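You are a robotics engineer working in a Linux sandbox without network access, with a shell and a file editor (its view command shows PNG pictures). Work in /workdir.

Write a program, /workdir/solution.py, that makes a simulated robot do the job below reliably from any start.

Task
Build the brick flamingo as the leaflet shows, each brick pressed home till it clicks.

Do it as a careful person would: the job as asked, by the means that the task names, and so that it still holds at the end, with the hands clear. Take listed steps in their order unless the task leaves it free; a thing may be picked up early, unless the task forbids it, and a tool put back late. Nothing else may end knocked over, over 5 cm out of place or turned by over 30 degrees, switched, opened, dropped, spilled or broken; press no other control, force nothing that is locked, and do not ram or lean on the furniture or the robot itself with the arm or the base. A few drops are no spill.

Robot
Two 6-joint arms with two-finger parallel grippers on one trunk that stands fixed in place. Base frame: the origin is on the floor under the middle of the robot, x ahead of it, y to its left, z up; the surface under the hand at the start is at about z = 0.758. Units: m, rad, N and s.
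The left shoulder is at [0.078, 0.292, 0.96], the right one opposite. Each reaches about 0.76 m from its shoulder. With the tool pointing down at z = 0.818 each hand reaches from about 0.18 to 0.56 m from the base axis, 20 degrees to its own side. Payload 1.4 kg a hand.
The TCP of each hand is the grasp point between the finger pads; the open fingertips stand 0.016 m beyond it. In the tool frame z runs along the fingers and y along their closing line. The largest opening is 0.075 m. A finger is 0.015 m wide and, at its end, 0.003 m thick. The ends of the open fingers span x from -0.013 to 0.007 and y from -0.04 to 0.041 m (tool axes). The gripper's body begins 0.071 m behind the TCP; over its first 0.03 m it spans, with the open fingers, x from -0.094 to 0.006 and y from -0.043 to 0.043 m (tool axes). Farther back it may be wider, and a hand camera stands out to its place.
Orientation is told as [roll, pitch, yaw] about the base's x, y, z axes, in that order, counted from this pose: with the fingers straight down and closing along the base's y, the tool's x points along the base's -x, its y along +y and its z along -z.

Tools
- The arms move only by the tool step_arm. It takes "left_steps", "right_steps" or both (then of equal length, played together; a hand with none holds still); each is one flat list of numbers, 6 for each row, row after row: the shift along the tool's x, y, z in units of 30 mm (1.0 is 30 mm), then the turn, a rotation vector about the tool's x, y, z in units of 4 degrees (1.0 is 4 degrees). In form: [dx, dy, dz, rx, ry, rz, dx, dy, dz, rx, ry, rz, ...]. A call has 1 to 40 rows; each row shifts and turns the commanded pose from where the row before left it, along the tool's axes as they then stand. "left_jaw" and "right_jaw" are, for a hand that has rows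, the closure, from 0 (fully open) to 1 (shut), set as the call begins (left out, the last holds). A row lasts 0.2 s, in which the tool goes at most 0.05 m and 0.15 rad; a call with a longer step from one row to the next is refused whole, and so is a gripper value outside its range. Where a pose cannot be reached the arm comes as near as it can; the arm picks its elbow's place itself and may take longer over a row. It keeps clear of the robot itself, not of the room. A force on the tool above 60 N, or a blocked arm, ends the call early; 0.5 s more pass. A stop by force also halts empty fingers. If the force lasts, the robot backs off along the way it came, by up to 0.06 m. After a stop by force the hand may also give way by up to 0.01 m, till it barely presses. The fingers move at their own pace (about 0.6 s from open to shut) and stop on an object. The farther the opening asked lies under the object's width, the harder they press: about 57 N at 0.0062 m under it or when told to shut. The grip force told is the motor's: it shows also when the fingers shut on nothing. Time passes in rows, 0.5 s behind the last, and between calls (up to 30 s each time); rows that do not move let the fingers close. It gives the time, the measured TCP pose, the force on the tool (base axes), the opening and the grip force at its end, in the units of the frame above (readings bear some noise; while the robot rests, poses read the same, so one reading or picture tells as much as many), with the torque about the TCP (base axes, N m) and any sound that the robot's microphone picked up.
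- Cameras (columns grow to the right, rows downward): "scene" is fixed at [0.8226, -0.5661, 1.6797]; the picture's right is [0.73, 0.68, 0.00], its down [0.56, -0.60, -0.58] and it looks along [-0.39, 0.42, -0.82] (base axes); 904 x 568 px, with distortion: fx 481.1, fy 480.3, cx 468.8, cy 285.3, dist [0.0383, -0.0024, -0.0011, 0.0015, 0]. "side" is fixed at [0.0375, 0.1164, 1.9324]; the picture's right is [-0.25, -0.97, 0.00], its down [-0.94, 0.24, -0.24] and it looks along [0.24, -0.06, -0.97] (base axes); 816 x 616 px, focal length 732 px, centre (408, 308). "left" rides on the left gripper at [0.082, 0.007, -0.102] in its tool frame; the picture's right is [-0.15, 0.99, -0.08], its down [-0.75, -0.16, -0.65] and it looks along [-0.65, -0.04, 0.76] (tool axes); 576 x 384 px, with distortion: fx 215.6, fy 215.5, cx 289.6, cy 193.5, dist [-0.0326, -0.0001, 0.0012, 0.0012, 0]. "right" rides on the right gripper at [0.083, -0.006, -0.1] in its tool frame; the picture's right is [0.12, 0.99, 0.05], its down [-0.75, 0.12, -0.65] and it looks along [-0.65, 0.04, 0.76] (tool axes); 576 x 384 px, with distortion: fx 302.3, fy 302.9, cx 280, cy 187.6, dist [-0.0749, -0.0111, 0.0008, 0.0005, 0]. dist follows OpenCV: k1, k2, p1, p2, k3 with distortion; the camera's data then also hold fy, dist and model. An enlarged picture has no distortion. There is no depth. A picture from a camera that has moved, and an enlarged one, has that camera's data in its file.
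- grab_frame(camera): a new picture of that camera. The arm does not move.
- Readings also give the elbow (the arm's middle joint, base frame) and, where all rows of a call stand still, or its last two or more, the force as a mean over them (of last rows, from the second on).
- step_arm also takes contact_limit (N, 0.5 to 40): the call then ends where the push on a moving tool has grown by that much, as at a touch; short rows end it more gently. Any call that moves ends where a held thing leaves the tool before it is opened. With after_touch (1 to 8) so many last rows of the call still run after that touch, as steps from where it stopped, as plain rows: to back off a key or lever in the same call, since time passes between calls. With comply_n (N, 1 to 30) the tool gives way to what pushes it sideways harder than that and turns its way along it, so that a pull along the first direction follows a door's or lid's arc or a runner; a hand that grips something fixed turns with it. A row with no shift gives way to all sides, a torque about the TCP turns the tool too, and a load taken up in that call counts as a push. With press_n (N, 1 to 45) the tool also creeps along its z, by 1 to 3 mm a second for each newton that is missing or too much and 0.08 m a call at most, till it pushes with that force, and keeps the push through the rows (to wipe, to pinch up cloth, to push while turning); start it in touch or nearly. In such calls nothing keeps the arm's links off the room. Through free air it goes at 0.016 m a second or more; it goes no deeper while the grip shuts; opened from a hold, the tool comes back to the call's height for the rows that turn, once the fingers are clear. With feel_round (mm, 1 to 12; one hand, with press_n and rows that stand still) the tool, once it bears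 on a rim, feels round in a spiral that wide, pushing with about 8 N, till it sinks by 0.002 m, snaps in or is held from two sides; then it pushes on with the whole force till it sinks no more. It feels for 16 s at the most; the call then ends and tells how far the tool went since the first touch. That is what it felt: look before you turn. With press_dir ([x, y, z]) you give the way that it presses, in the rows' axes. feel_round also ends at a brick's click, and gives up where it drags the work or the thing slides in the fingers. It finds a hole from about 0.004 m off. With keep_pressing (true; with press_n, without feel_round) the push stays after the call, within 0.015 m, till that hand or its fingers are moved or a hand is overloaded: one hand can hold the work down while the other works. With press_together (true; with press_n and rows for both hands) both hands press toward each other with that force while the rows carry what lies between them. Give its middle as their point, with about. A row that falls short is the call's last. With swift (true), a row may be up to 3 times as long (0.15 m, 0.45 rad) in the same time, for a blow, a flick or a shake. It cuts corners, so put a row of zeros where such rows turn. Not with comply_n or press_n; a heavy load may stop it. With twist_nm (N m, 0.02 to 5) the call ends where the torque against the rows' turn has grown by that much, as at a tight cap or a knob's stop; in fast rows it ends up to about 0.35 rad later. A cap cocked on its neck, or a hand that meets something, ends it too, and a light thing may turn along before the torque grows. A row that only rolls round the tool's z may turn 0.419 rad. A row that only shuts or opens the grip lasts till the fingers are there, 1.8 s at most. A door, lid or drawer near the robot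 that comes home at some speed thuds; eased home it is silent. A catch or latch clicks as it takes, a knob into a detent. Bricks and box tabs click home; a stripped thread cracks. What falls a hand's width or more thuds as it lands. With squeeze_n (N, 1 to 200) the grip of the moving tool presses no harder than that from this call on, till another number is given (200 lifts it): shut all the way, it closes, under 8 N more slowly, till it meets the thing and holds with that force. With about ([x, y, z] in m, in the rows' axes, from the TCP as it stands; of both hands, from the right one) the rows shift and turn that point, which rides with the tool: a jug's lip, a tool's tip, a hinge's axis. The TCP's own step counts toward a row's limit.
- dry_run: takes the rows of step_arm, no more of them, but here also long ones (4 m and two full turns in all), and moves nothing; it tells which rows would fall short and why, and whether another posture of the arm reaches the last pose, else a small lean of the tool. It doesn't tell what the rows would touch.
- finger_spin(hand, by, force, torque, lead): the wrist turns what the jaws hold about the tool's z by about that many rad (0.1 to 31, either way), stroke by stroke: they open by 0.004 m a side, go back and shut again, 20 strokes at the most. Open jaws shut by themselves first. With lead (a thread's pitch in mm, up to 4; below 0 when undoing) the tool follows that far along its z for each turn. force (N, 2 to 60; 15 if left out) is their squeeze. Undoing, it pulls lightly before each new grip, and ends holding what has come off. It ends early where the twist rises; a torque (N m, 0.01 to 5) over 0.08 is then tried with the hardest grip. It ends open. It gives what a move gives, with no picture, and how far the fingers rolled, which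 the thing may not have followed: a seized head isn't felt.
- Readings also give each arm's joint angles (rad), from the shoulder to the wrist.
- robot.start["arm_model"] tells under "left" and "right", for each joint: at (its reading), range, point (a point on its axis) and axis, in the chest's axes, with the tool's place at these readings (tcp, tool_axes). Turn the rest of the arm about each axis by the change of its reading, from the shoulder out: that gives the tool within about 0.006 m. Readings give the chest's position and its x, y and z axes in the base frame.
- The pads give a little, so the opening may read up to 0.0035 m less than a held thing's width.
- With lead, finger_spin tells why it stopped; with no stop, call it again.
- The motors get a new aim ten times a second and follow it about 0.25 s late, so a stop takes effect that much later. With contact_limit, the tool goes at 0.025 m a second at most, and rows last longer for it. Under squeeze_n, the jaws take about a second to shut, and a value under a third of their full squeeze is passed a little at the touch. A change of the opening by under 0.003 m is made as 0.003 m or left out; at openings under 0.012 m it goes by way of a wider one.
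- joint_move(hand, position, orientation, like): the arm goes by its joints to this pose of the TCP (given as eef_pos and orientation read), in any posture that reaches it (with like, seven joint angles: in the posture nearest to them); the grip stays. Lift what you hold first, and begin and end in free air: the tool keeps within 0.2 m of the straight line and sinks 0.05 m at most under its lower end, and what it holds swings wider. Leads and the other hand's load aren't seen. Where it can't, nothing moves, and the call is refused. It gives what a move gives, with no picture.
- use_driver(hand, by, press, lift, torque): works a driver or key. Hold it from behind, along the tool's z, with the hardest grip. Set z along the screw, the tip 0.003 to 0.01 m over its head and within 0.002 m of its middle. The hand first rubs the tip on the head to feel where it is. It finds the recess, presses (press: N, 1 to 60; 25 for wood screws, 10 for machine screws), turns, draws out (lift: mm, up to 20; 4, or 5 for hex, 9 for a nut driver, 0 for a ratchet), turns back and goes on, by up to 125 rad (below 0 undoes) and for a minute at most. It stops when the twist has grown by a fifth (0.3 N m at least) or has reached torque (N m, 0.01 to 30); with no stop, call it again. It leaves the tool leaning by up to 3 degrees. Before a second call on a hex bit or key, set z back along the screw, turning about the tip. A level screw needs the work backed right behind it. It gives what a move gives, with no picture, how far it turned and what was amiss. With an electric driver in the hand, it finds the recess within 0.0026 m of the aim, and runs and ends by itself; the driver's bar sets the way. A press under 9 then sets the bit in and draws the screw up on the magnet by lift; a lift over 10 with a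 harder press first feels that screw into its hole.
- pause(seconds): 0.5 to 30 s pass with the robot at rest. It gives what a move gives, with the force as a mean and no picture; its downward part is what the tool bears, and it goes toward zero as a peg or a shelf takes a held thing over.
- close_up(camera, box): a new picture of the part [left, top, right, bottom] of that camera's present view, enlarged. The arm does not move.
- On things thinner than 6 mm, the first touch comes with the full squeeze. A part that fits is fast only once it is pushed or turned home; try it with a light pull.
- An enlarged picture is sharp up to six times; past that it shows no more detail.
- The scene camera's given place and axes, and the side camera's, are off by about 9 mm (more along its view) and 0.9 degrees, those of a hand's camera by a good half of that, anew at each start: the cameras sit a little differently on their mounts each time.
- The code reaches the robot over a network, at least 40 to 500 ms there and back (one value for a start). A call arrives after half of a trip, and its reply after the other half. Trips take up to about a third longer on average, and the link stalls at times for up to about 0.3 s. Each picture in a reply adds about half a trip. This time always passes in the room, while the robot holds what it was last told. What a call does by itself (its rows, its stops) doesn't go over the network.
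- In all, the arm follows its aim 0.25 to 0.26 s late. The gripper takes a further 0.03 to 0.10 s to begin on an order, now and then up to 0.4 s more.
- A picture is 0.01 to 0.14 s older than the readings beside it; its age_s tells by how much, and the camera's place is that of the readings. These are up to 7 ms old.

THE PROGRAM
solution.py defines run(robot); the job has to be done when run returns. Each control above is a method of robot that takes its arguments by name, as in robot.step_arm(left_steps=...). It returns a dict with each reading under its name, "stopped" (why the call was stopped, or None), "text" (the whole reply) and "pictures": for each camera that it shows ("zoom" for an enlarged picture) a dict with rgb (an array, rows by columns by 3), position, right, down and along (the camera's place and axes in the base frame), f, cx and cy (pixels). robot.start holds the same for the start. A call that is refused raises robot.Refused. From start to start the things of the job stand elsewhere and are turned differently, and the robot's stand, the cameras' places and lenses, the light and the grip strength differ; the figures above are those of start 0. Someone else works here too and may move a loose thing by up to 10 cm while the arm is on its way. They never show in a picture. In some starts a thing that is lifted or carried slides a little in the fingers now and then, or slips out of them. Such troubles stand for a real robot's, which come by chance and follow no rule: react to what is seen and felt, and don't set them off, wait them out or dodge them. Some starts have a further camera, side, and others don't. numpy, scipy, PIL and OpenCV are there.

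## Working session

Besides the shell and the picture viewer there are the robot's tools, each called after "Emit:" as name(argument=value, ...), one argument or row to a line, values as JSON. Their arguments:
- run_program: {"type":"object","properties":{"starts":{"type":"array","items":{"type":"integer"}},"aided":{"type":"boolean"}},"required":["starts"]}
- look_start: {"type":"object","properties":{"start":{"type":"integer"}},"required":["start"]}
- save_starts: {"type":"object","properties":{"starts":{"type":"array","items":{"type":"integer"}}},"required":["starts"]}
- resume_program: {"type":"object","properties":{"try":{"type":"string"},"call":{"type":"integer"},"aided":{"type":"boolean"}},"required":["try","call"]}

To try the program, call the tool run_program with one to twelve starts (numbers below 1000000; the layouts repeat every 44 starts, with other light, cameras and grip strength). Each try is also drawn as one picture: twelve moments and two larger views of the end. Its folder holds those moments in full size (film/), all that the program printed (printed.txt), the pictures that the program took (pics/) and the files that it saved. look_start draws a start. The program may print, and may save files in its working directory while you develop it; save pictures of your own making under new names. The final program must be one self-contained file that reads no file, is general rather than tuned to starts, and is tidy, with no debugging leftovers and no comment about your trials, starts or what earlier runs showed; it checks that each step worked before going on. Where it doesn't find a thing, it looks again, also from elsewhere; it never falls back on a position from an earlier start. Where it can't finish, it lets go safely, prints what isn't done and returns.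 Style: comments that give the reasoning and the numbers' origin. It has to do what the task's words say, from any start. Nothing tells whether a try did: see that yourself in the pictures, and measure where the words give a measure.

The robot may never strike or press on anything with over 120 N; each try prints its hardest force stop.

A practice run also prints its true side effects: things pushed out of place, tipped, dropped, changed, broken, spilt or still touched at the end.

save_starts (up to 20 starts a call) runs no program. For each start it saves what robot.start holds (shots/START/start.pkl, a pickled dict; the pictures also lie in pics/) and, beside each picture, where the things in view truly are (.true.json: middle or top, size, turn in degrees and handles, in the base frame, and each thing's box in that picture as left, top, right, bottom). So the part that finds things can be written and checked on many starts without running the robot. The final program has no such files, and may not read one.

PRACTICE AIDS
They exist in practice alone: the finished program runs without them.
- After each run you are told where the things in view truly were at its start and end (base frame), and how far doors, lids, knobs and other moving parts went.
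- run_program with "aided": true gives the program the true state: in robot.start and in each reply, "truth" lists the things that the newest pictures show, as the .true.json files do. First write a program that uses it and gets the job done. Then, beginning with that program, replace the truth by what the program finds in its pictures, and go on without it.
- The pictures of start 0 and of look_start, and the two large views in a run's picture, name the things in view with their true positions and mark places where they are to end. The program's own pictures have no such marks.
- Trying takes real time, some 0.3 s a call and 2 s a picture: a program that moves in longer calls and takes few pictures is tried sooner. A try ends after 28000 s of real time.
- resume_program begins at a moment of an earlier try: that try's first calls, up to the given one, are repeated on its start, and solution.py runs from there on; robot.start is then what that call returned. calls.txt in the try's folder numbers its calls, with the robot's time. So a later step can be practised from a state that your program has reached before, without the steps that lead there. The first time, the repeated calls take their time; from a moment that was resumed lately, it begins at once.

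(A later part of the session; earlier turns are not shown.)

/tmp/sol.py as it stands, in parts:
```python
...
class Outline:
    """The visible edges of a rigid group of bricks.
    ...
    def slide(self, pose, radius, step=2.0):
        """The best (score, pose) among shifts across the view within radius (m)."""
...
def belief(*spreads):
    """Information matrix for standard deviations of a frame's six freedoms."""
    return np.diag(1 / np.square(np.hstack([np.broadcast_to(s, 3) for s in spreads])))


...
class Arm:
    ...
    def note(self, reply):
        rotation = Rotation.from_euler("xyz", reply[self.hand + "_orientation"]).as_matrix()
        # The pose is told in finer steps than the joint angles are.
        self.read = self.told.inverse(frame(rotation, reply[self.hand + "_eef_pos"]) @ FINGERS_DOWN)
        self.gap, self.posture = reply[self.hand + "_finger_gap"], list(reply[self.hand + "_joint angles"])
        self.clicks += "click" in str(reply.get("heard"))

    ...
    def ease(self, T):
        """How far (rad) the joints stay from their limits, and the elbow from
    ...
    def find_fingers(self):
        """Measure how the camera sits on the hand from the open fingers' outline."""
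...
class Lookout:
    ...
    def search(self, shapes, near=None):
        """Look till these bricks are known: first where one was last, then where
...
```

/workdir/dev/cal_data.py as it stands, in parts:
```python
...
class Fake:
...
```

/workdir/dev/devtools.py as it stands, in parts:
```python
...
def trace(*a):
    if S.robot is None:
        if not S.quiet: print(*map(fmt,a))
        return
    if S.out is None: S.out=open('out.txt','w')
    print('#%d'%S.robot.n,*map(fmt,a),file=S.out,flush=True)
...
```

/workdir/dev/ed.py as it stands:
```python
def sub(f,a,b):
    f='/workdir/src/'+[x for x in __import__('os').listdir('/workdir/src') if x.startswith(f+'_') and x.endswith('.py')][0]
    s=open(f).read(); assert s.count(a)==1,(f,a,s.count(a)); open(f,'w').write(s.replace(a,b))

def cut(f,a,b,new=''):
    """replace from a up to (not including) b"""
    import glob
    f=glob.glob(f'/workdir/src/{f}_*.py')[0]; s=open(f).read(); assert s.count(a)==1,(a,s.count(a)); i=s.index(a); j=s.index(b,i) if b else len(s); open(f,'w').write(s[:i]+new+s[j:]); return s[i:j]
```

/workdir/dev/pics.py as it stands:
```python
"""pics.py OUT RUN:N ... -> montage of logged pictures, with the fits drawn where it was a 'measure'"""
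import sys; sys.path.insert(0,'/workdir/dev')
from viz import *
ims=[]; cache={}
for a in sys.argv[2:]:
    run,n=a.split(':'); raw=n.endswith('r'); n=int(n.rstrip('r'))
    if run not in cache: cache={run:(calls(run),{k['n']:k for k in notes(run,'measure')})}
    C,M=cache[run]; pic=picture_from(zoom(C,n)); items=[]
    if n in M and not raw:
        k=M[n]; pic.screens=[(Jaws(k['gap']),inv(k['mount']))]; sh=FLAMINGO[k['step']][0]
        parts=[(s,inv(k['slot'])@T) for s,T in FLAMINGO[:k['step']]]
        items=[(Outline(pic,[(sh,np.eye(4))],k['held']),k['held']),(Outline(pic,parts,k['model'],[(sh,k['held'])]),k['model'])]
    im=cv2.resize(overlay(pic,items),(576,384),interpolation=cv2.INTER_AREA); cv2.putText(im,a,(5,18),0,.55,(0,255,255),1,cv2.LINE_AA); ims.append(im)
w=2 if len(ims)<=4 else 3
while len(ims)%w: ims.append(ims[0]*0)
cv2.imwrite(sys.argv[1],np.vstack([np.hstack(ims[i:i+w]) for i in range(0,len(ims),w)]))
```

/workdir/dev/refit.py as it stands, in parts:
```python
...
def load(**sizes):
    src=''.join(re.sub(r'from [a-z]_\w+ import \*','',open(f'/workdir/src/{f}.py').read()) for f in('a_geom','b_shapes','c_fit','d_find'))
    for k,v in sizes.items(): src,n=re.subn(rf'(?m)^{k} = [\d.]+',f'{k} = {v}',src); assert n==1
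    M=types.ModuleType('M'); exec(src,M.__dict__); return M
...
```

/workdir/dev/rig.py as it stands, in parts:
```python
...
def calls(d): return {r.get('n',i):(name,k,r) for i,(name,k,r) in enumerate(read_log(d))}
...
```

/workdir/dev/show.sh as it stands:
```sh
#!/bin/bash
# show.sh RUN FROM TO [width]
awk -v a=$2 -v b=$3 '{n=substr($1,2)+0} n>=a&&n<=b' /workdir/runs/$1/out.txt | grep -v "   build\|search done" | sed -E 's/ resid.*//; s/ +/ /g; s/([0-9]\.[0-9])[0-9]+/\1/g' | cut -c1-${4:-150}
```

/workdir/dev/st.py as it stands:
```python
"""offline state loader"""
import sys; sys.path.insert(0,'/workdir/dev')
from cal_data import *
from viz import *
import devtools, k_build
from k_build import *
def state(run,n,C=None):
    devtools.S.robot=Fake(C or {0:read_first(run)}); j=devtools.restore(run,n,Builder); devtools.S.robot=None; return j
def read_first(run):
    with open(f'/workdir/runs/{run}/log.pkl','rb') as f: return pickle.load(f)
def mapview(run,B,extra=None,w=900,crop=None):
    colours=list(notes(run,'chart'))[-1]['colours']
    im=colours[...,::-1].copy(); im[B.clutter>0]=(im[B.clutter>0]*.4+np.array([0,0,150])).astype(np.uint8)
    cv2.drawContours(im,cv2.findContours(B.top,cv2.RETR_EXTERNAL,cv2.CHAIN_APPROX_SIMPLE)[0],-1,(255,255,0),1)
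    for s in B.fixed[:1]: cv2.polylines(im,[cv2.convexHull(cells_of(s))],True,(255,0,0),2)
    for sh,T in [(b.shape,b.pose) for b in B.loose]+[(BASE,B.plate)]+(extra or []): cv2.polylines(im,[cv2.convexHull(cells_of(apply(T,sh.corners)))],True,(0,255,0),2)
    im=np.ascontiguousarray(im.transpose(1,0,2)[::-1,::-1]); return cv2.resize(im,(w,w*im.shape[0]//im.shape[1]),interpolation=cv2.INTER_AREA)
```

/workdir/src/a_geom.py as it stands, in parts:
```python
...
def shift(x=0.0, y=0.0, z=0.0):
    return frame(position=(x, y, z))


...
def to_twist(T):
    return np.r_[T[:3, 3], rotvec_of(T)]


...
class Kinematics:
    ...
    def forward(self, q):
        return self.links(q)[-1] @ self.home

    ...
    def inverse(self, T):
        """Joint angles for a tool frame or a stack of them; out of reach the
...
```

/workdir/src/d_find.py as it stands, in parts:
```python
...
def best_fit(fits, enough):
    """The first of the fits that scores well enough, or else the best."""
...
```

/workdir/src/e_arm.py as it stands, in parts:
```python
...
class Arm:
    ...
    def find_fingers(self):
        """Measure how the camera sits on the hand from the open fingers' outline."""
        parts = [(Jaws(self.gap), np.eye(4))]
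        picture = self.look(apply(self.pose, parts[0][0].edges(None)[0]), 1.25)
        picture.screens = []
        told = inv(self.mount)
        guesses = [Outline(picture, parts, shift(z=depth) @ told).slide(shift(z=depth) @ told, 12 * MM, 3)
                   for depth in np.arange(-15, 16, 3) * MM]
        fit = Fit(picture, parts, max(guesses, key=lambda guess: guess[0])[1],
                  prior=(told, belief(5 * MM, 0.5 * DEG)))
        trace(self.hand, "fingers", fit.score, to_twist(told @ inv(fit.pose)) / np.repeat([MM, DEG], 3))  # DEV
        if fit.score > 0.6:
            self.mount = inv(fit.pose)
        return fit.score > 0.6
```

View /tmp/a.png

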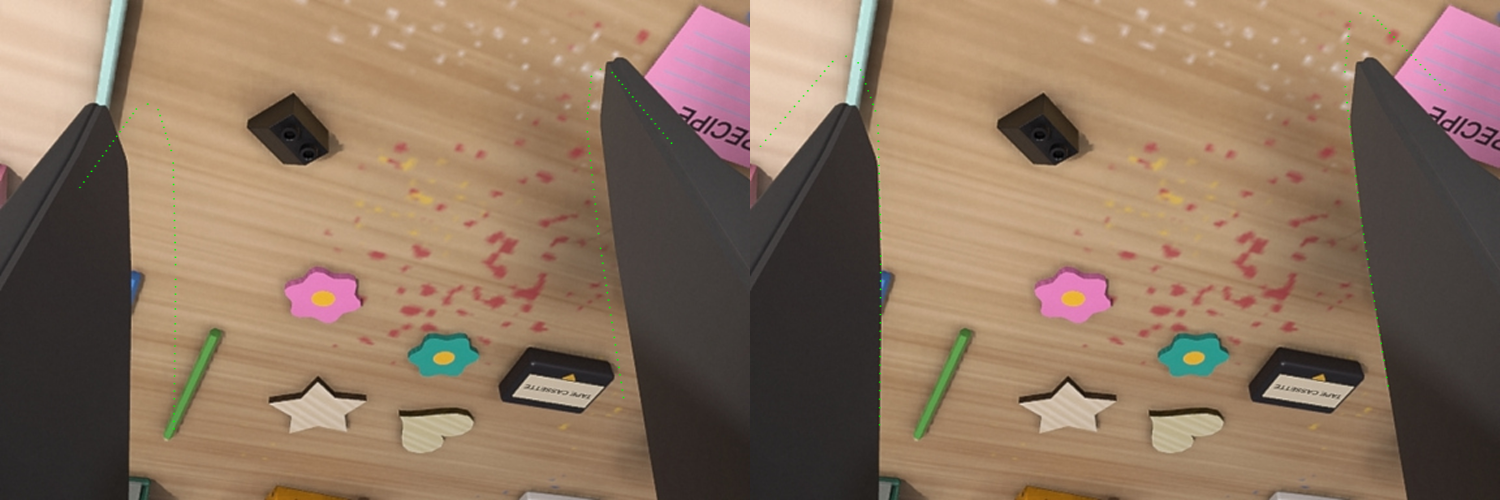

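```bash
cd /workdir && cat > /tmp/e.py <<'E'
import sys; sys.path.insert(0,'/workdir/dev')
from ed import *
cut('e','        guesses = [Outline(picture, parts, shift(z=depth) @ told)',None,'''        guesses = [Outline(picture, parts, shift(z=depth) @ told).slide(shift(z=depth) @ told, 16 * MM, 4)
                   for depth in np.arange(-24, 25, 2) * MM]
        fits = (Fit(picture, parts, guess, prior=(told, belief(5 * MM, 0.5 * DEG)), blur=6)
                for _, guess in sorted(guesses, key=lambda guess: -guess[0]))
        fit = best_fit(fits, 1.0)
        trace(self.hand, "fingers", fit.score, to_twist(told @ inv(fit.pose)) / np.repeat([MM, DEG], 3))  # DEV
        # The long edges alone, with the tips missed, would score two thirds.
        if fit.score > 0.85:
            self.mount = inv(fit.pose)
        return fit.score > 0.85
''')
E
python3 /tmp/e.py; cat > /tmp/a.py <<'E'
import sys,glob,time; sys.path.insert(0,'/workdir/dev')
from st import *
for d in sorted(glob.glob('/workdir/runs/027*'))+sorted(glob.glob('/workdir/runs/024*')):
    with open(d+'/log.pkl','rb') as f: C={i:pickle.load(f) for i in range(7)}
    F=Fake(C)
    for h,n in (('left',3),('right',6)):
        F.n=n; arm=Arm(F,h); arm.note(C[n-1][2]); t=time.time(); print(d[-8:],end=' '); arm.find_fingers()
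print(time.time()-t)
E
python3 /tmp/a.py | paste - - | sed -E 's/([0-9]\.[0-9])[0-9]+ /\1 /g; s/fingers //g'
```

```text
_start16 _start16 _start17 _start17 _start18 _start18 _start20 _start20 _start21 _start21 _start32 _start32 _start33 _start33 7_start4 7_start4 _start57 _start57 _start58 _start58 7_start6 7_start6 7_start8 7_start8 _start13 _start13 _start14 _start14 _start25 _start25 _start26 _start26 4_start3 4_start3 4_start9 4_start9 0.14875292778015137	
```

```bash
cd /workdir && echo "devtools.S.quiet=False" >> dev/st.py; python3 /tmp/a.py | paste - - | sed -E 's/([0-9]\.[0-9])[0-9]+ /\1 /g; s/fingers //g'
```

```text
_start16 left 1.2 [1.8 -3.2 -6.2 0.1 -0.0 0.50]	_start16 right 1.0 [-4.0 -1.1 3.6 -0.1 0.0 0.05]
_start17 left 1.1 [-0.2 6.0 0.5 -0.1 -0.1 -0.28]	_start17 right 1.1 [1.4 -3.3 -5.1 -0.0 0.0 -0.51]
_start18 left 1.1 [0.4 -0.5 11 -0.1 -0.0 0.38]	_start18 right 1.1 [-5.2 1.7 -0.4 -0.0 0.1 0.46]
_start20 left 1.1 [1.7 -1.3 17 0.3 0.0 0.50]	_start20 right 1.1 [-2.1 -1.9 -7.3 0.0 0.1 0.18]
_start21 left 1.1 [-5.7 -2.3 2.8 -0.0 -0.2 -0.04]	_start21 right 1.1 [-3.5 3.8 3.4 -0.2 -0.0 -0.23]
_start32 left 1.1 [-4.4 3.1 -1.8 0.0 -0.0 -0.05]	_start32 right 1.1 [-4.1 -0.6 -0.8 -0.0 -0.0 -0.08]
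_start33 left 1.1 [0.3 -1.7 -2.6 0.1 -0.1 0.31]	_start33 right 1.1 [1.5 -1.6 -1.0 0.0 0.0 0.32]
7_start4 left 1.1 [6.5 -5.2 -0.1 0.1 -0.2 -0.22]	7_start4 right 1.1 [0.0 -0.5 -9.2 0.0 0.0 0.28]
_start57 left 1.1 [4.1 -2.5 -2.3 -0.0 0.0 0.08]	_start57 right 1.1 [4.3 -0.5 0.1 0.0 -0.0 -0.02]
_start58 left 1.0 [-1.5 -1.5 2.9 -0.0 -0.1 -0.54]	_start58 right 1.0 [-3.7 -0.4 -6.0 -0.0 0.1 0.37]
7_start6 left 1.1 [2.0 0.0 8.2 -0.0 0.0 0.03]	7_start6 right 1.2 [-0.6 -0.5 3.8 0.2 0.0 0.80]
7_start8 left 1.1 [-1.6 -0.3 -6.9 -0.0 -0.2 0.16]	7_start8 right 1.1 [-1.8 -5.1 -0.2 0.0 0.0 0.15]
_start13 left 1.1 [2.8 -1.7 -7.0 0.1 -0.2 -0.50]	_start13 right 1.2 [0.1 0.4 -1.3 0.0 0.3 0.24]
_start14 left 1.1 [5.0 3.4 2.4 -0.1 -0.0 0.21]	_start14 right 1.1 [-3.7 1.1 4.8 0.1 0.3 0.52]
_start25 left 1.1 [4.9 1.9 -8.6 -0.0 -0.0 -0.47]	_start25 right 1.1 [0.4 3.3 6.7 -0.0 -0.0 0.53]
_start26 left 1.1 [5.7 -2.7 0.0 -0.1 0.0 0.21]	_start26 right 1.1 [2.1 -0.0 -4.3 0.0 0.1 0.28]
4_start3 left 1.1 [-5.7 -2.2 2.2 -0.1 -0.1 -0.48]	4_start3 right 1.1 [0.9 0.1 -5.0 -0.0 0.0 0.32]
4_start9 left 1.1 [0.1 -1.7 -3.3 -0.0 -0.3 0.44]	4_start9 right 1.1 [-1.5 -0.8 -0.8 -0.0 0.1 0.35]
0.1808934211730957	
```

```bash
cd /workdir && python3 dev/pics.py /tmp/a.png 027_start18:654 027_start33:318 027_start33:324 027_start6:598 027_start20:774 027_start20:821 027_start17:760 027_start18:342 027_start32:245
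```

```text
(no output)
```

View /tmp/a.png

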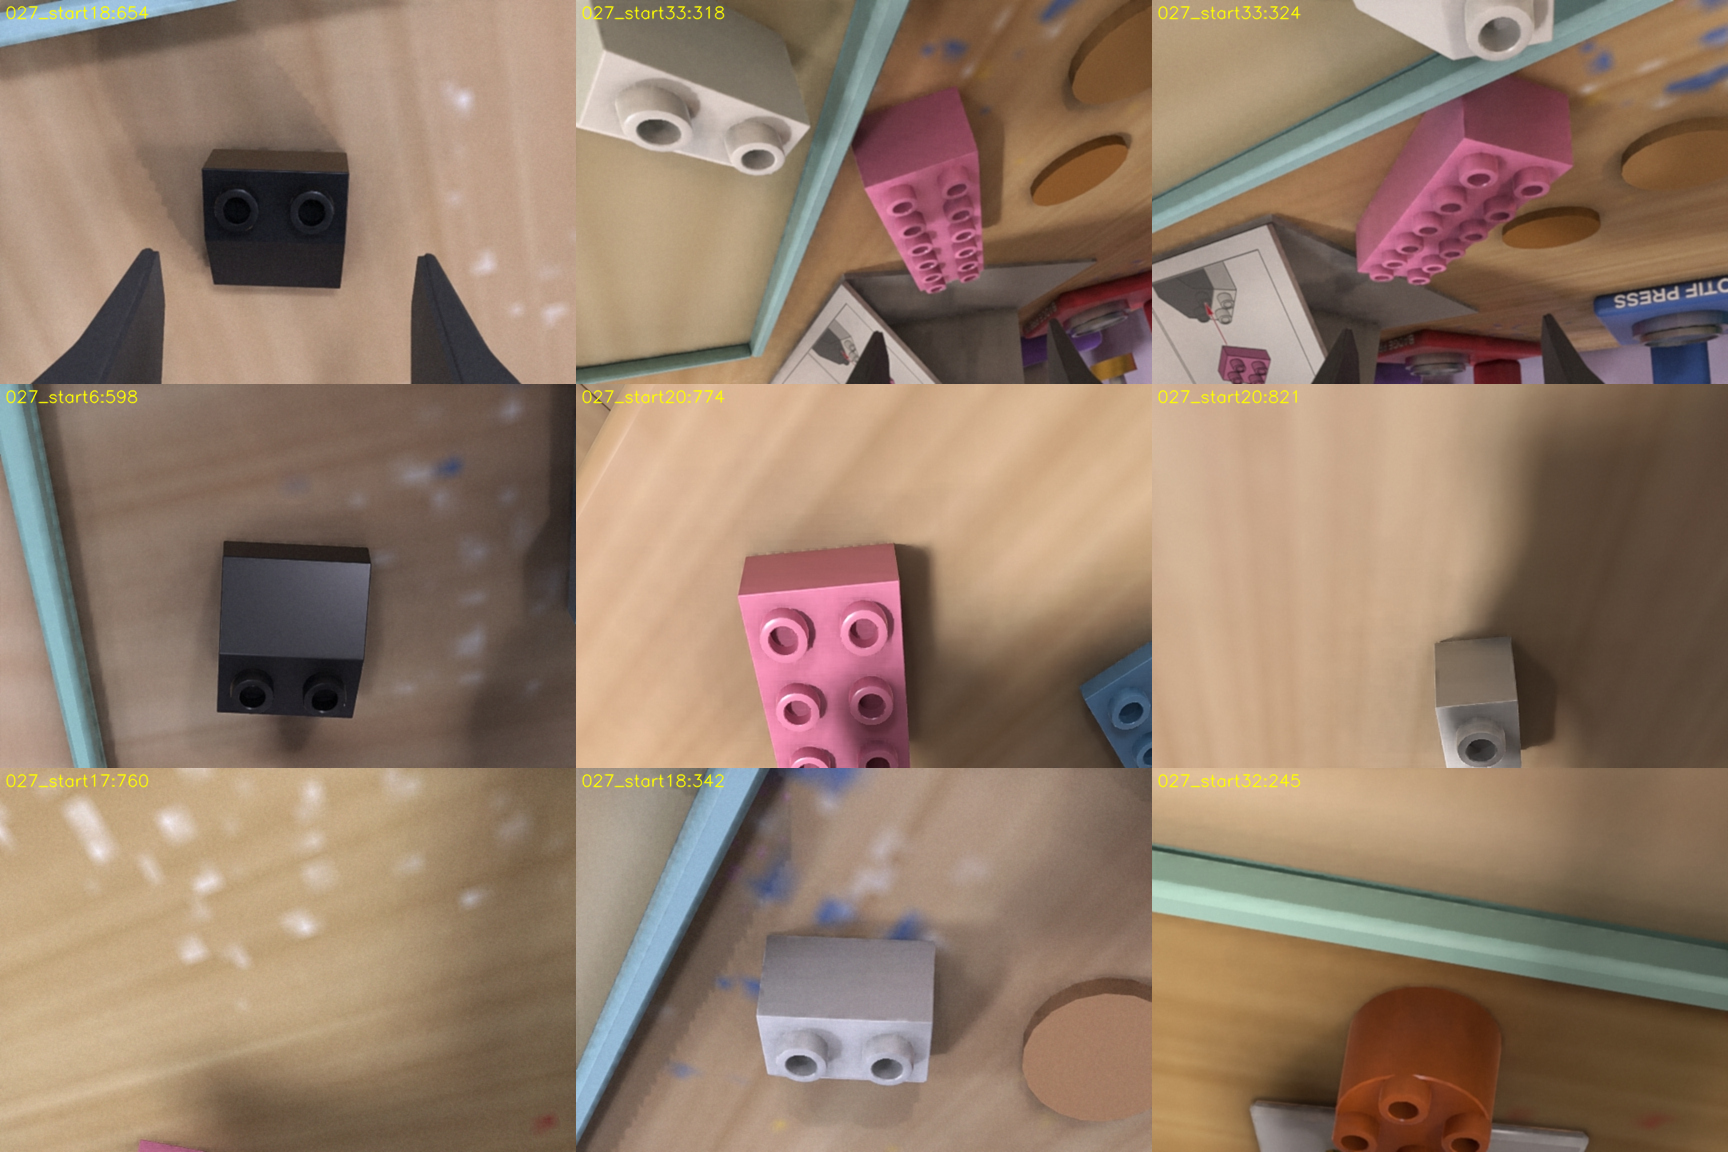

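```bash
cd /workdir && grep -a "keeps" -B4 -A1 runs/027_start21/out.txt | grep -a "pick\|settled\|down" | sed -E 's/([0-9]\.[0-9])[0-9]+/\1/g' | cut -c1-140; dev/show.sh 027_start21 598 650 135 | grep -v "state\|hover" | tail -32
```

```text
#749 pick right pink 2x2 plate [513 -361 759] lean [10] twist 0 pad [0.0 0.0 11] [-0.1 0.9 -0.3 -0.5 -0.1 -1.8]
#753    down 0.7 [0.5 0.1 -0.6] [-1.6 2.4 11]
#757    settled [-1.2 4.1 10]
#759 pick right pink 2x2 plate [515 -363 759] lean [20] twist 0 pad [0.0 0.0 9.9] [-0.3 0.9 -0.1 -0.7 0.3 -1.6]
#763    down 0.9 [-0.4 1.5 -1.3] [-0.5 0.4 12]
#767    settled [0.0 0.3 9.5]
#769 pick right pink 2x2 plate [515 -361 759] lean [30] twist 0 pad [0.0 -0.0 13] [-0.2 0.8 -0.1 -0.7 0.5 1.3]
#773    down 0.7 [0.2 -1.0 -0.5] [-2.1 2.5 4.7]
#777    settled [-1.9 0.9 3.6]
#779 pick right pink 2x2 plate [515 -362 759] lean [10] twist 0 pad [0.0 0.0 11] [-0.1 0.9 -0.3 -0.5 -0.1 -1.8]
#783    down 0.7 [-0.2 -0.4 -1.3] [-0.1 1.8 11]
#787    settled [0.2 2.3 10]
#599 down 0.8 [-0.7 0.4 -0.2] [-0.2 -0.6 3.4]
#600 settled [-0.1 -0.0 -1.0]
#603 hold 0.9 [-2.2 -0.1 0.5 -0.2 1.1 0.4] 30.8
#603 deliver [1.0 inf] inf
#605 attach right white 1x2 brick [0.3 0.6 -0.3 -0.3 0.1 0.9] lean 8.8
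#607 hold 0.9 [-0.0 0.0 -0.0 0.2 0.0 -0.2] 30.8
#608 measure 0.9 0.7 off [2.5 0.7 31 1.0 -1.0 -1.4] slip [0.0 -0.0 -0.4] place [-1.9 -1.3 -0.0 0.4] F -3.3
#610 measure 0.9 0.8 off [-2.6 -2.0 11 -0.2 -0.3 0.4] slip [0.0 -0.0 -0.0] place [1.9 1.1 -0.0 -0.4] F 1.2
#612 measure 0.9 0.7 off [0.8 -0.3 3.5 -0.1 -0.1 -0.1] slip [0.0 0.0 -0.0] place [-0.2 0.2 0.1 -0.0] F 0.8
#613 press 12 
#614 measure 0.9 0.7 off [0.7 -0.2 3.2 0.6 0.1 -0.4] slip [0.0 -0.0 -0.0] place [-0.1 0.5 -0.1 0.1] F 2.3
#615 press 26 
#616 measure 0.9 0.7 off [0.7 -0.1 3.2 0.5 0.1 -0.5] slip [-0.0 0.0 -0.0] place [0.2 0.1 0.1 0.0] F 4.4
#617 press 40 
#618 measure 0.9 0.7 off [0.7 -0.0 3.2 0.7 0.1 -0.6] slip [0.0 -0.0 -0.0] place [-0.3 0.0 0.1 -0.0] F 2.4
#619 press 40 
#620 measure 0.9 0.7 off [0.8 -0.1 3.1 0.8 0.2 -0.7] slip [0.0 -0.0 0.0] place [0.1 -0.1 -0.2 0.1] F 0.7
#621 press 40 
#622 measure 0.9 0.7 off [1.6 0.5 3.1 0.7 0.1 -0.8] slip [-0.0 0.0 0.0] place [-0.0 0.3 0.4 -0.0] F 0.7
#624 press 47 
#625 measure 0.9 0.7 off [1.7 0.4 3.1 0.7 0.2 -0.8] slip [0.0 0.0 0.0] place [-0.8 -0.7 -0.2 0.1] F -0.3
#630 seating 0 (0.2 0.2 0.2 0.2 0.2 0.2 0.1) 0.7
#630 INTERRUPTED the white 1x2 brick has not stayed on its studs
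#642 new white 1x2 brick [451 -163 903] 77 17.4
#642 plan (2.3)
#642 pick right white 1x2 brick [451 -163 903] lean [10] twist 0 pad [0.0 0.0 21] [0.2 0.4 -0.1 -0.6 0.2 -0.4]
#644 again white 1x2 brick 0.7 True [-0.1 1.7 0.6] 20 ((white 1x2 brick 79) (pink 2x2 plate 60.7)) 97.6
#646 down 0.8 [1.1 -1.2 -0.7] [-2.2 1.7 2.3]
#650 settled [-0.5 0.2 -1.3]
```

```bash
cd /workdir && dev/show.sh 027_start58 530 720 135 | grep -v "state" | awk '/measure/{if(prev ~ /landed|press/)print; prev=$0; next} {print; prev=$0}' | grep -v "landed$" | head -70
```

```text
#531 hover 1 miss 1.4 [0.9 -1.1 4.1 -0.2 -0.0 0.0]
#533 hover 2 miss 0.4 [-0.1 -0.3 4.1 -0.1 0.1 0.0]
#535 measure 0.7 0.7 off [-0.2 -0.2 3.5 0.0 0.1 -0.2] slip [-0.0 -0.0 -0.0] place [-0.2 0.0 -0.0 -0.0] F 2.6
#536 press 12 
#537 measure 0.6 0.8 off [-0.2 -0.3 0.3 0.1 0.2 -0.3] slip [0.0 0.0 -0.0] place [0.0 0.2 0.1 0.0] F 0.3
#538 press 26 click
#539 measure 0.6 0.8 off [-0.1 -0.3 0.2 -0.0 0.3 -0.3] slip [-0.0 -0.0 -0.0] place [-0.0 0.3 0.2 -0.0] F 2.7
#542 BUILT 11
#542 plan (5.6)
#542 pick right pink 2x3 brick [311 -348 751] lean [30] twist 0 pad [-8.0 0.0 16] [-0.4 0.3 0.8 -1.0 0.5 1.7]
#546 again pink 2x3 brick 0.8 True [0.7 0.8 -1.6] 0.3 ((pink 2x3 brick 174)) 174
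#548 down 0.8 [0.2 1.1 -0.8] [-2.0 0.6 2.1]
#551 settled [-0.0 -0.1 0.5]
#554 hold 0.8 [0.4 0.2 -1.0 0.9 0.3 0.6] 30.9
#554 deliver [4.1 inf] inf
#556 attach right pink 2x3 brick [0.8 0.8 -0.6 -0.7 -0.1 -0.1] lean 30.4
#558 hold 0.8 [0.4 0.1 -0.1 -0.0 0.0 0.2] 30.9
#561 hover 0 miss 2.8 [-2.2 -1.5 4.1 -0.3 0.5 0.1]
#563 hover 1 miss 3.7 [-3.6 -0.4 4.3 -0.0 0.0 -0.0]
#565 hover 2 miss 1.5 [-0.8 -1.1 4.3 -0.0 0.2 -0.2]
#567 hover 3 miss 2.0 [-1.9 -0.1 4.2 -0.0 -0.3 -0.1]
#569 hover 4 miss 1.7 [-1.6 0.4 4.1 0.1 0.3 0.2]
#572 press 12 
#573 measure 0.7 0.8 off [2.0 0.3 7.9 0.3 -1.2 -0.3] slip [-0.0 -0.0 0.0] place [-0.3 0.1 -0.4 0.0] F -0.2
#578 press 12 
#579 measure 0.6 0.8 off [-0.8 0.1 6.4 -0.0 -0.7 -0.5] slip [0.0 -0.0 0.0] place [-0.2 0.1 -1.0 0.1] F -2.4
#581 press 26 
#582 measure 0.6 0.8 off [-1.7 -0.2 4.1 -0.0 -0.7 -0.4] slip [-0.0 -0.0 0.0] place [1.3 0.0 -0.2 -0.0] F -2.3
#586 hover 0 miss 2.1 [-1.8 0.9 4.1 -0.3 -0.2 -0.1]
#588 hover 1 miss 3.0 [-2.4 -1.6 4.2 -0.1 -0.2 -0.3]
#590 hover 2 miss 1.4 [-0.6 1.2 4.3 0.1 -0.0 0.1]
#592 hover 3 miss 1.5 [0.3 -1.4 4.0 -0.2 0.1 -0.2]
#594 hover 4 miss 0.9 [-0.8 0.3 4.3 -0.0 -0.1 0.1]
#596 measure 0.7 0.8 off [-0.2 0.1 7.0 -0.0 -0.5 0.0] slip [0.0 -0.0 0.0] place [-0.3 0.4 -1.0 0.0] F -1.6
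#597 press 12 
#598 measure 0.6 0.8 off [-1.1 -0.1 3.7 0.1 -0.9 -0.3] slip [-0.0 -0.0 0.0] place [2.8 0.6 -0.2 0.1] F -1.6
#600 press 26 
#601 measure 0.7 0.8 off [-1.1 -0.2 3.8 0.2 -1.4 -0.4] slip [0.0 0.0 -0.0] place [2.2 -0.2 -0.3 0.0] F -1.5
#605 hover 0 miss 5.2 [-5.1 -1.3 4.1 -0.2 0.0 -0.2]
#607 hover 1 miss 1.4 [0.2 1.3 4.2 0.1 -0.1 0.1]
#609 hover 2 miss 2.6 [-2.3 1.6 4.2 0.1 -0.0 0.1]
#611 hover 3 miss 1.8 [-1.4 -1.1 4.1 -0.1 0.1 -0.0]
#613 hover 4 miss 1.1 [-0.1 -0.9 4.2 -0.1 -0.0 -0.1]
#615 hover 5 miss 0.6 [0.0 0.5 4.0 0.0 0.3 0.2]
#617 measure 0.6 0.8 off [3.2 0.6 7.8 0.0 -0.6 -0.0] slip [0.0 -0.0 0.0] place [-0.0 0.1 -1.2 0.0] F 2.3
#621 hover 0 miss 3.4 [1.5 1.6 4.0 -0.2 0.0 0.1]
#623 hover 1 miss 1.2 [-2.7 0.0 4.0 0.0 0.3 -0.0]
#625 hover 2 miss 0.8 [-2.3 -0.2 4.0 -0.0 -0.1 0.0]
#627 hover 3 miss 0.2 [-1.5 0.2 4.0 0.2 0.1 -0.0]
#629 measure 0.6 0.8 off [-1.5 -0.7 3.8 0.2 -0.1 -0.3] slip [-0.0 -0.0 0.0] place [-0.2 0.8 -0.9 0.1] F 2.4
#633 hover 0 miss 1.8 [-2.2 0.6 4.1 -0.2 -0.0 0.1]
#635 hover 1 miss 0.2 [-0.6 0.6 4.2 0.2 0.0 -0.1]
#637 measure 0.6 0.8 off [2.5 -1.1 9.5 0.0 -0.6 -0.5] slip [-0.0 -0.0 0.0] place [-1.0 -0.0 -0.6 0.2] F 0.1
#641 hover 0 miss 2.9 [-0.5 -1.3 4.2 -0.1 1.1 -0.3]
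#643 hover 1 miss 0.6 [-1.6 1.6 4.2 0.1 0.0 0.2]
#645 measure 0.7 0.8 off [-0.7 0.6 7.1 0.2 -0.4 0.0] slip [-0.0 0.0 0.0] place [-0.4 0.0 -1.7 0.2] F -2.4
#646 press 12 
#647 measure 0.6 0.8 off [-1.1 0.1 3.5 0.3 -0.8 -0.3] slip [-0.0 -0.0 0.0] place [1.2 1.2 -0.2 0.0] F -0.6
#651 hover 0 miss 3.8 [-4.6 1.7 4.2 0.1 0.0 0.2]
#653 hover 1 miss 0.9 [-1.2 1.9 4.1 0.1 0.0 0.1]
#655 hover 2 miss 2.1 [0.7 -0.1 4.2 -0.1 0.0 -0.1]
#657 hover 3 miss 0.3 [-1.1 0.9 4.3 0.1 -0.1 -0.1]
#659 measure 0.6 0.8 off [-0.0 -0.1 5.5 0.1 -0.5 -0.4] slip [0.0 0.0 -0.0] place [-0.0 0.4 -1.5 0.1] F -0.9
#660 press 12 
#661 measure 0.6 0.8 off [-1.2 -0.6 3.6 0.5 -0.8 -0.6] slip [-0.0 -0.0 -0.0] place [2.1 0.5 -0.5 -0.0] F 0.9
#663 INTERRUPTED the pink 2x3 brick did not go onto its studs
#665 hold 0.8 [-0.5 0.0 0.3 -0.0 -0.1 0.2] 30.6
#665 deliver [inf inf] 6.9
#665 put right pink 2x3 brick [318 156 751] 60
#667 hold 0.8 [-0.7 -0.4 0.2 -0.1 0.1 -0.5] 30.6
```

```bash
cd /workdir && cat > /tmp/a.py <<'E'
import sys,re; sys.path.insert(0,'/workdir/dev')
from st import *
C=calls('027_start58'); arm=Arm(Fake(C),'right')
for n in (534,570,595,616,628,636,644,658):
    arm.note(C[n-2][2]); a=arm.read; arm.note(C[n][2]); k=C[n][1]
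    print(n,C[n][0],(arm.read-a)*1000,np.reshape(k['right_steps'],(-1,6)).sum(0)*ROW_UNITS*1000 if 'right_steps' in k else '',arm.ease(arm.pose).round(2),round(C[n][2]['time_s']-C[n-2][2]['time_s'],1))
print(C[636][2]['text'][:600])
E
python3 /tmp/a.py; grep -a "^#615\|^#635\|^#627\|^#533\|^#594" runs/027_start58/out.txt | grep hover;  python3 dev/pics.py /tmp/a.png 027_start58:637 027_start21:620 027_start21:753 027_start21:630
```

```text
534 step_arm [ 0.27  0.29 -0.24 -0.05 -0.04 -0.27]  0.18 1.9
570 step_arm [-0.54 14.44  0.61 -9.45 -2.11 -1.12] [ 1.15 -0.26  1.93  3.79 -0.6   0.91] 0.21 5.5
595 step_arm [ 0.09 -4.2   9.62 -7.21 -1.52 -1.53] [ 8.38 -0.65 10.88  5.31 23.96 -2.66] 0.2 2.0
616 step_arm [  0.03  -1.11  11.67 -18.01  -4.31  -3.27] [ 9.89 -0.8  12.92  6.15 28.06 -2.97] 0.14 2.2
628 step_arm [  0.33  -3.37  27.01 -17.78  -3.54  -1.87] [10.21 -0.9  13.28  6.41 28.98 -2.97] 0.17 2.3
636 step_arm [-3.51  1.08 -0.63 -2.02 -2.11  0.66] [10.4  -0.96 13.56  6.57 29.52 -2.94] 0.15 2.2
644 step_arm [ -2.88  -7.92  19.86 -13.33   1.68   0.07] [ 9.07 -0.87 11.32  5.55 25.12 -2.52] 0.2 2.0
658 step_arm [ -1.02  -0.36  14.03 -11.    -3.05  -1.16] [ 9.88 -0.9  12.29  6.03 27.16 -2.85] 0.19 2.3
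time_s: 1153.9
left_eef_pos: [0.2272, 0.4419, 1.0278]
left_orientation: [0.003, -0.157, 0.696]
left_wrist_force: [-1.2, -0.5, -0.7]
left_ft_torque: [0.01, -0.04, -0.03]
left_finger_gap: 0.0446
left_gripper_force: 0.0
left_joint angles: [-0.7, -0.159, 0.0, 1.765, 1.379, 1.574, -0.003]
left_elbow: [0.0431, 0.2861, 1.221]
right_eef_pos: [0.4641, 0.1183, 0.9101]
right_orientation: [0.047, -0.564, 0.559]
right_wrist_force: [-1.8, -1.7, 0.1]
right_ft_torque: [-0.02, 0.01, -0.03]
right_finger_gap: 0.0306
right_gripper_force: 51.4
right_joint angles: [0.812, 0.986, 0.0, 0.702, 0.895, 1.66, 0.215]
righ
#533    hover 2 miss 0.417 [-0.15 -0.36 4.18 -0.18 0.12 0.07] resid [-0.36 -13 -14 16 7.84 14]
#594    hover 4 miss 0.946 [-0.83 0.30 4.34 -0.03 -0.13 0.15] resid [1.62 19 3.85 -1.51 7.12 6.69]
#615    hover 5 miss 0.63 [0.05 0.53 4.09 0.03 0.32 0.22] resid [1.58 23 -4.36 8.41 9.15 7.76]
#627    hover 3 miss 0.241 [-1.51 0.24 4.08 0.20 0.14 -0.07] resid [2.18 21 -5.46 7.90 10 3.70]
#635    hover 1 miss 0.212 [-0.62 0.60 4.28 0.26 0.09 -0.18] resid [2.98 18 1.50 0.92 11 4.66]
```

View /tmp/a.png

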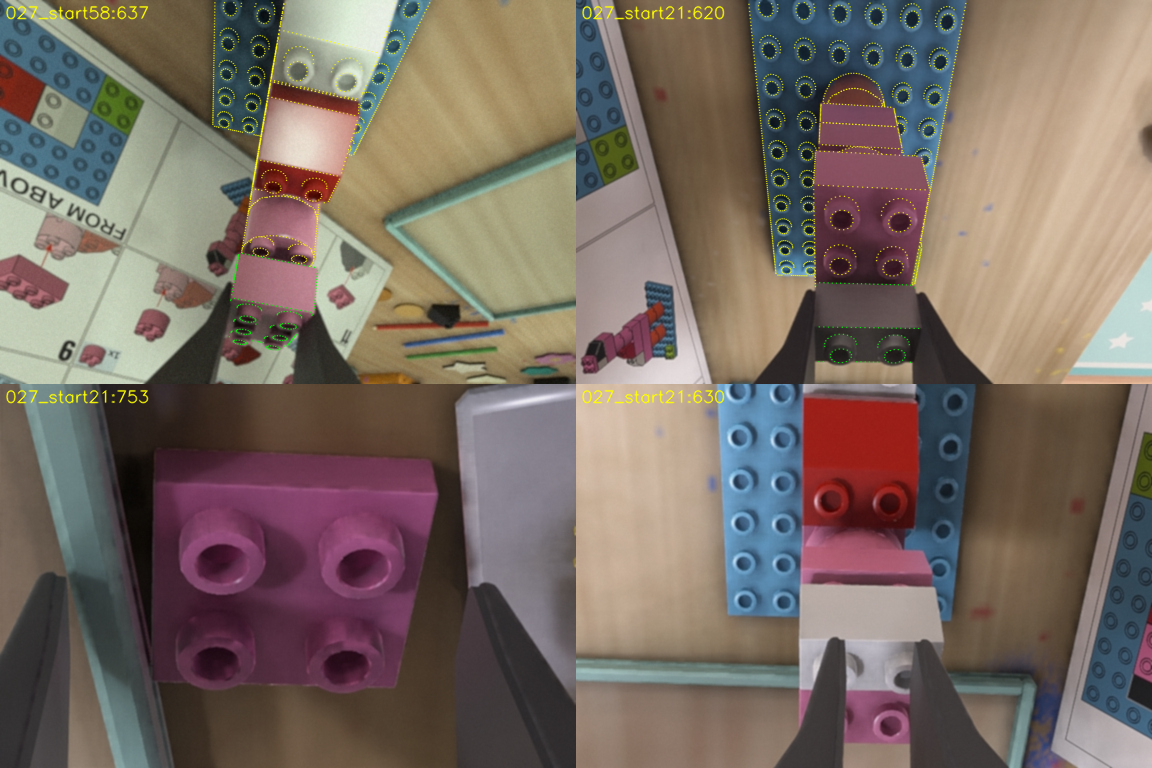

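```bash
cd /workdir && cat > dev/attaches.py <<'E'
"""attaches.py RUNPREFIX -> per attach: shoulder/elbow travel on approach, resid, hovers, landings"""
import sys,re,glob; sys.path.insert(0,'/workdir/dev')
from st import *
kin=Arm(Fake({0:read_first('027_start58')}),'right').kin
rows=[]
for d in sorted(glob.glob(f'/workdir/runs/{sys.argv[1]}*')):
    cur=None
    for l in open(d+'/out.txt'):
        m=re.match(r'#(\d+) attach \w+ (.*) \[(.*)\] lean (.*)',l)
        if m:
            q=np.array(m[3].split(),float); dq=kin.inverse(shift(z=.024)@kin.forward(q))-q
            cur=dict(run=d[-8:],n=int(m[1]),name=m[2],q=q,dq=dq*1000,h=0,l=0,res=[],z=[],lean=float(m[4]),ok=False); rows.append(cur)
        elif cur is None: pass
        elif ' hover ' in l: cur['h']+=1; cur['res'].append(np.array(l.split('resid [')[1].strip(']\n').split(),float))
        elif l.rstrip().endswith('landed'): cur['l']+=1
        elif 'BUILT' in l: cur['ok']=True; cur=None
        elif 'INTERR' in l: cur=None
if __name__=='__main__':
    rows=[r for r in rows if r['h']]
    for a,b in ((-999,-70),(-70,-50),(-50,-35),(-35,-20),(-20,-10),(-10,0),(0,999)):
        R=[r for r in rows if a<r['dq'][1]<=b]
        if R: print(a,b,len(R),'resid',np.mean([np.mean(r['res'],0) for r in R],0).round(0),'sd',np.std([np.mean(r['res'],0) for r in R],0).round(0),'hovers %.1f landings %.1f'%(np.mean([r['h'] for r in R]),np.mean([r['l'] for r in R])))
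    for r in rows:
        if r['h']>12 or not r['ok']: print(r['run'],r['n'],r['name'],r['q'][1:4],r['dq'][1:4].round(0),np.mean(r['res'],0).round(0),r['h'],r['l'],r['lean'],r['ok'])
E
python3 dev/attaches.py 027
```

```text
-70 -50 2 resid [  1. -11. -11.  14.   8.   8.] sd [4. 1. 4. 5. 0. 3.] hovers 3.0 landings 1.0
-50 -35 19 resid [  3. -13.  -8.   8.   8.   7.] sd [2. 4. 4. 4. 2. 2.] hovers 3.2 landings 1.1
-35 -20 44 resid [  3. -15.  -6.   8.   8.   7.] sd [3. 6. 7. 4. 2. 4.] hovers 3.7 landings 1.3
-20 -10 36 resid [  3. -11.  -7.   8.   8.   5.] sd [3. 9. 9. 6. 2. 5.] hovers 3.8 landings 1.1
-10 0 20 resid [ 2. -7. -8.  8.  8.  6.] sd [ 4.  8. 10.  5.  2.  4.] hovers 3.3 landings 1.1
0 999 34 resid [ 4.  2. -6.  7.  7.  4.] sd [4. 9. 8. 6. 4. 6.] hovers 4.8 landings 1.2
_start21 605 white 1x2 brick [ 0.63 -0.36 -0.36] [  2. -98.  96.] [  7.  -9. -14.  11.   6.   6.] 1 0 8.83 False
_start58 334 white slope [ 0.64 -0.03 -0.6 ] [-31. -50.  81.] [  6. -10. -15.  15.   3.   7.] 14 2 0.822 True
_start58 556 pink 2x3 brick [ 0.88 -0.62 -0.78] [   4. -103.   99.] [ 2. 19. -6.  5.  9.  6.] 28 6 30.4 False
_start58 691 pink 2x3 brick [ 0.62 -0.17 -0.51] [-17. -69.  86.] [  4. -14.  -3.   5.   5.   5.] 4 0 9.33 False
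7_start6 524 white 1x2 brick [ 0.65 -0.4  -0.52] [   5. -103.   98.] [-0.  3. -8.  5. 12.  8.] 18 5 20.4 True
7_start8 141 green 2x2 plate [ 1.11 -0.61 -0.99] [-32. -36.  68.] [  5. -16.  -8.  12.   6.   5.] 2 1 30.5 False
```

```bash
cd /workdir && for r in 21 57; do n=$(grep -a "top press" runs/027_start$r/out.txt | head -1 | cut -d' ' -f1 | tr -d '#'); dev/show.sh 027_start$r $((n-24)) $n 125 | grep -v "hover\|state" | sed 's/ place.*//' | paste - - ; done; grep -ah "   press" runs/027*/out.txt | awk '{print $3,$4}' | sort | uniq -c
```

```text
#716 landed	#717 measure 0.7 0.7 off [-0.0 -1.0 3.2 0.1 0.0 0.0] slip [0.0 0.0 -0.0]
#718 press 12 	#719 measure 0.7 0.7 off [-0.0 -1.1 3.2 0.1 0.0 0.0] slip [0.0 -0.0 0.0]
#720 press 26 	#721 measure 0.7 0.7 off [-0.0 -1.0 3.2 0.0 -0.0 -0.0] slip [-0.0 0.0 -0.0]
#722 press 40 	#723 measure 0.7 0.7 off [-0.0 -1.1 3.2 0.0 -0.1 -0.2] slip [0.0 -0.0 -0.0]
#724 press 40 	#725 measure 0.7 0.7 off [0.0 -1.1 3.2 0.0 -0.1 -0.3] slip [-0.0 0.0 0.0]
#726 press 40 	#727 measure 0.7 0.7 off [0.0 -1.0 3.2 -0.0 -0.2 -0.3] slip [-0.0 0.0 0.0]
#729 press 47 	#730 measure 0.7 0.7 off [-0.1 -1.0 3.1 0.1 -0.4 -0.4] slip [-0.0 0.0 0.0]
#735 seating 4.2 (0.0 0.0 0.1 0.1 0.1 0.1 0.4) 0.7	#739 top settled [0.2 -0.3 0.0 -0.0 0.0 -0.2]
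#740 top press 26 False [0.6 -2.1 3.2 -0.2 0.0 -0.4]	
#629 measure 0.7 0.7 off [-0.2 -0.6 9.9 -0.8 0.2 0.1] slip [0.0 -0.0 0.0]	#630 landed
#631 measure 0.8 0.8 off [0.1 -0.0 3.2 0.1 -0.2 0.1] slip [0.0 -0.0 -0.0]	#632 press 12 
#633 measure 0.7 0.8 off [0.0 -0.0 1.5 0.1 -0.2 0.2] slip [0.0 -0.0 -0.0]	#634 press 26 
#635 measure 0.8 0.8 off [0.2 0.0 0.7 0.5 -0.4 0.2] slip [0.0 -0.0 -0.0]	#636 press 40 
#637 measure 0.8 0.8 off [0.1 0.0 0.6 0.5 -0.2 0.1] slip [-0.0 0.0 -0.0]	#638 press 40 
#639 measure 0.8 0.8 off [0.1 0.0 0.5 0.6 -0.1 0.0] slip [0.0 -0.0 0.0]	#640 press 40 
#641 measure 0.8 0.8 off [0.1 0.0 0.4 0.6 -0.1 -0.0] slip [-0.0 0.0 0.0]	#642 press 47 
#643 measure 0.8 0.8 off [0.1 0.0 0.4 0.6 -0.1 -0.0] slip [-0.0 0.0 0.0]	#648 seating 0.7 (0.4 0.6 0.4 0.2 0.1 0.1 0.0) 0.8
#652 top settled [-0.2 0.2 -1.1 0.1 0.0 0.0]	#653 top press 26 False [-0.3 2.3 3.7 -0.6 -0.3 0.2]
     93 12 
     96 12 click
     46 26 
     43 26 click
     10 40 
     16 40 click
      3 47 
```

```bash
cd /workdir && cat > dev/presses.py <<'E'
"""presses.py RUNPREFIX [min presses]: z after landing and after each press"""
import sys,re,glob
for d in sorted(glob.glob(f'/workdir/runs/{sys.argv[1]}*')):
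    seq=[];last=None;name=''
    for l in list(open(d+'/out.txt'))+['end']:
        m=re.match(r'#(\d+) attach \w+ (.*) \[',l)
        if m: name=m[2]
        m=re.search(r'measure.*off \[(.*?)\]',l)
        if m:
            last=m[1].split()
            if seq: seq.append('%.1f'%float(last[2]))
        elif '   press' in l:
            if not seq: seq=[l.split()[0],name,'xy',last[0],last[1],'z',last[2]]
            seq.append('|'+l.split()[2]+('C' if 'click' in l else ':'))
        elif seq:
            if sum(s[0]=='|' for s in seq)>=int((sys.argv+[3])[2]): print(d[-7:],*seq)
            seq=[]
E
python3 dev/presses.py 02 3; python3 - <<'E'
import sys; sys.path.insert(0,'/workdir/dev')
from rig import *
C=calls('027_start8'); print(C[156][2]['right_wrist_force'],np.reshape(C[156][1]['right_steps'],(-1,6))[-8:,2])
E
```

```text
_start9 #289 pink 2x6 brick xy 0.58 -0.11 z 4.88 |12: 4.8 |26: 4.8 |42: 4.8 6.1
start13 #301 green 2x2 plate xy -0.64 0.63 z 3.97 |12: 3.7 |26: 3.8 |42: 3.9 8.7
start13 #376 orange round brick xy 0.40 -1.35 z 4.05 |12: 3.9 |26: 3.7 |42C -0.3
start13 #479 pink 2x6 brick xy -1.09 -0.06 z 4.33 |12: 4.1 |26: 4.2 |42: 4.2 6.5
start13 #526 white slope xy -0.11 0.42 z 5.74 |12: 4.2 |26C 1.4 |42: 1.1
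start13 #716 pink 2x3 brick xy -1.07 0.52 z 4.07 |12: 4.2 |26: 4.2 |42: 4.0 7.1
start13 #726 pink 2x3 brick xy -0.90 1.01 z 3.97 |12: 4.3 |26: 4.2 |42: 4.0 6.8
start13 #736 pink 2x3 brick xy -0.68 -0.28 z 4.12 |12: 4.1 |26: 3.9 |42: 3.9 6.8
start14 #355 white slope xy 1.28 1.07 z 5.65 |12: 5.6 |26: 5.5 |42: 5.5 8.8
start14 #367 white slope xy 0.20 0.82 z 5.63 |12: 5.6 |26: 5.6 |42: 5.4 6.2
start14 #377 white slope xy 0.37 0.72 z 5.59 |12: 5.5 |26: 5.5 |42: 5.4 5.7
start14 #389 white slope xy 0.32 0.34 z 5.52 |12: 5.5 |26: 5.5 |42C 1.0
start14 #441 pink 2x4 brick xy 0.70 -0.81 z 4.39 |12: 4.2 |26: 4.2 |42: 4.1 10.0
start14 #472 pink 2x4 brick xy 1.07 -0.68 z 4.27 |12: 4.1 |26: 4.2 |42: 4.3 11.0
start14 #495 pink 2x4 brick xy 1.21 0.30 z 4.19 |12: 4.2 |26: 4.1 |42: 4.0 8.8
start14 #514 pink 2x4 brick xy -0.56 -0.55 z 4.35 |12: 2.7 |26: 2.4 |42: -0.3
_start9 #275 pink 2x6 brick xy 0.82 -1.27 z 4.07 |12: 4.2 |26: 4.1 |42: 4.1 7.6
_start9 #387 pink 2x4 brick xy 0.74 -0.97 z 4.37 |12: 4.3 |26: 4.2 |42: 4.2 8.2
_start9 #494 red slope xy 0.70 -0.73 z 4.56 |12: 4.3 |26: 4.1 |42: 3.9 7.8
_start9 #505 red slope xy 0.59 0.10 z 3.04 |12: -0.2 |26: -0.0 |42: -0.3
_start9 #590 pink 2x3 brick xy 0.84 -0.71 z 3.77 |12: 4.0 |26: 3.7 |42: 3.9 6.2
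start13 #281 green 2x2 plate xy -0.41 0.01 z 3.58 |12: 0.8 |26: 0.7 |40C 0.5
start14 #184 orange round brick xy 0.02 0.11 z 4.13 |12: 3.2 |26: 0.6 |40C 0.5
start14 #393 pink 2x4 brick xy -0.32 -0.24 z 3.57 |12: 3.2 |26: 2.5 |40: 0.3 |40C 0.1
_start9 #615 black slope xy 0.08 0.22 z 3.26 |12: 0.2 |26: 0.2 |40C -0.0
start16 #537 pink round brick xy 0.01 0.06 z 3.88 |12: 0.4 |26: 0.3 |40C 0.0
start17 #281 orange round brick xy -0.12 -0.15 z 4.09 |12: 3.0 |26: 0.8 |40C 0.6
start17 #354 pink 2x6 brick xy 0.26 0.01 z 3.69 |12: 3.5 |26: 3.0 |40C 0.2
start17 #432 pink 2x4 brick xy 0.12 -0.01 z 3.38 |12: 2.9 |26: 2.5 |40C -0.1
start17 #714 white 1x2 brick xy -0.03 -0.58 z 4.05 |12: 1.3 |26: 1.1 |40C 1.0
start18 #513 red slope xy -0.57 -0.02 z 3.55 |12: 0.8 |26: 0.7 |40: 0.7 |40C 0.6
start20 #501 pink 2x6 brick xy 0.33 -0.21 z 4.00 |12: 3.4 |26: 2.8 |40C 0.2
start20 #606 pink 2x4 brick xy -0.18 0.05 z 3.85 |12: 3.3 |26: 2.8 |40C 0.3
start20 #872 white 1x2 brick xy -0.66 0.34 z 4.56 |12: 4.3 |26: 3.4 |40C 0.4
start21 #613 white 1x2 brick xy 0.85 -0.30 z 3.50 |12: 3.3 |26: 3.2 |40: 3.2 |40: 3.2 |40: 3.2 |47: 3.2
start21 #718 black slope xy -0.09 -1.08 z 3.28 |12: 3.3 |26: 3.3 |40: 3.3 |40: 3.2 |40: 3.3 |47: 3.2
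start33 #372 pink 2x6 brick xy 0.60 0.20 z 4.67 |12: 4.5 |26C 3.2 |40C 0.4
start33 #433 white slope xy -0.19 -0.30 z 2.80 |12: -0.2 |26: -0.2 |40C -0.2
start33 #692 black slope xy -0.42 -0.91 z 3.53 |12: 3.5 |26C 3.4 |40C -0.8
start57 #632 black slope xy 0.11 -0.08 z 3.22 |12: 1.6 |26: 0.8 |40: 0.6 |40: 0.5 |40: 0.5 |47: 0.4
start58 #572 pink 2x3 brick xy -1.10 -0.08 z 3.45 |12: 8.0 36.0 3.4 |12: 6.5 |26: 4.2 31.0 3.5
start58 #794 black slope xy 1.40 0.89 z 2.56 |12: 0.1 |26: -1.8 |40C -1.9
start58 #836 pink 2x2 plate xy 0.15 -1.40 z 4.54 |12: 1.7 |26: 1.4 |40C 1.3
_start6 #385 pink 2x4 brick xy 0.19 -0.07 z 3.87 |12: 3.3 |26: 0.5 |40C 0.5
_start6 #478 pink round brick xy 0.17 0.24 z 3.26 |12: 0.2 |26: 0.1 |40C 0.1
[-8.3, -7.0, 2.5] [0.1 0.1 0.1 0.1 0.1 0.1 0.1 0.1]
```

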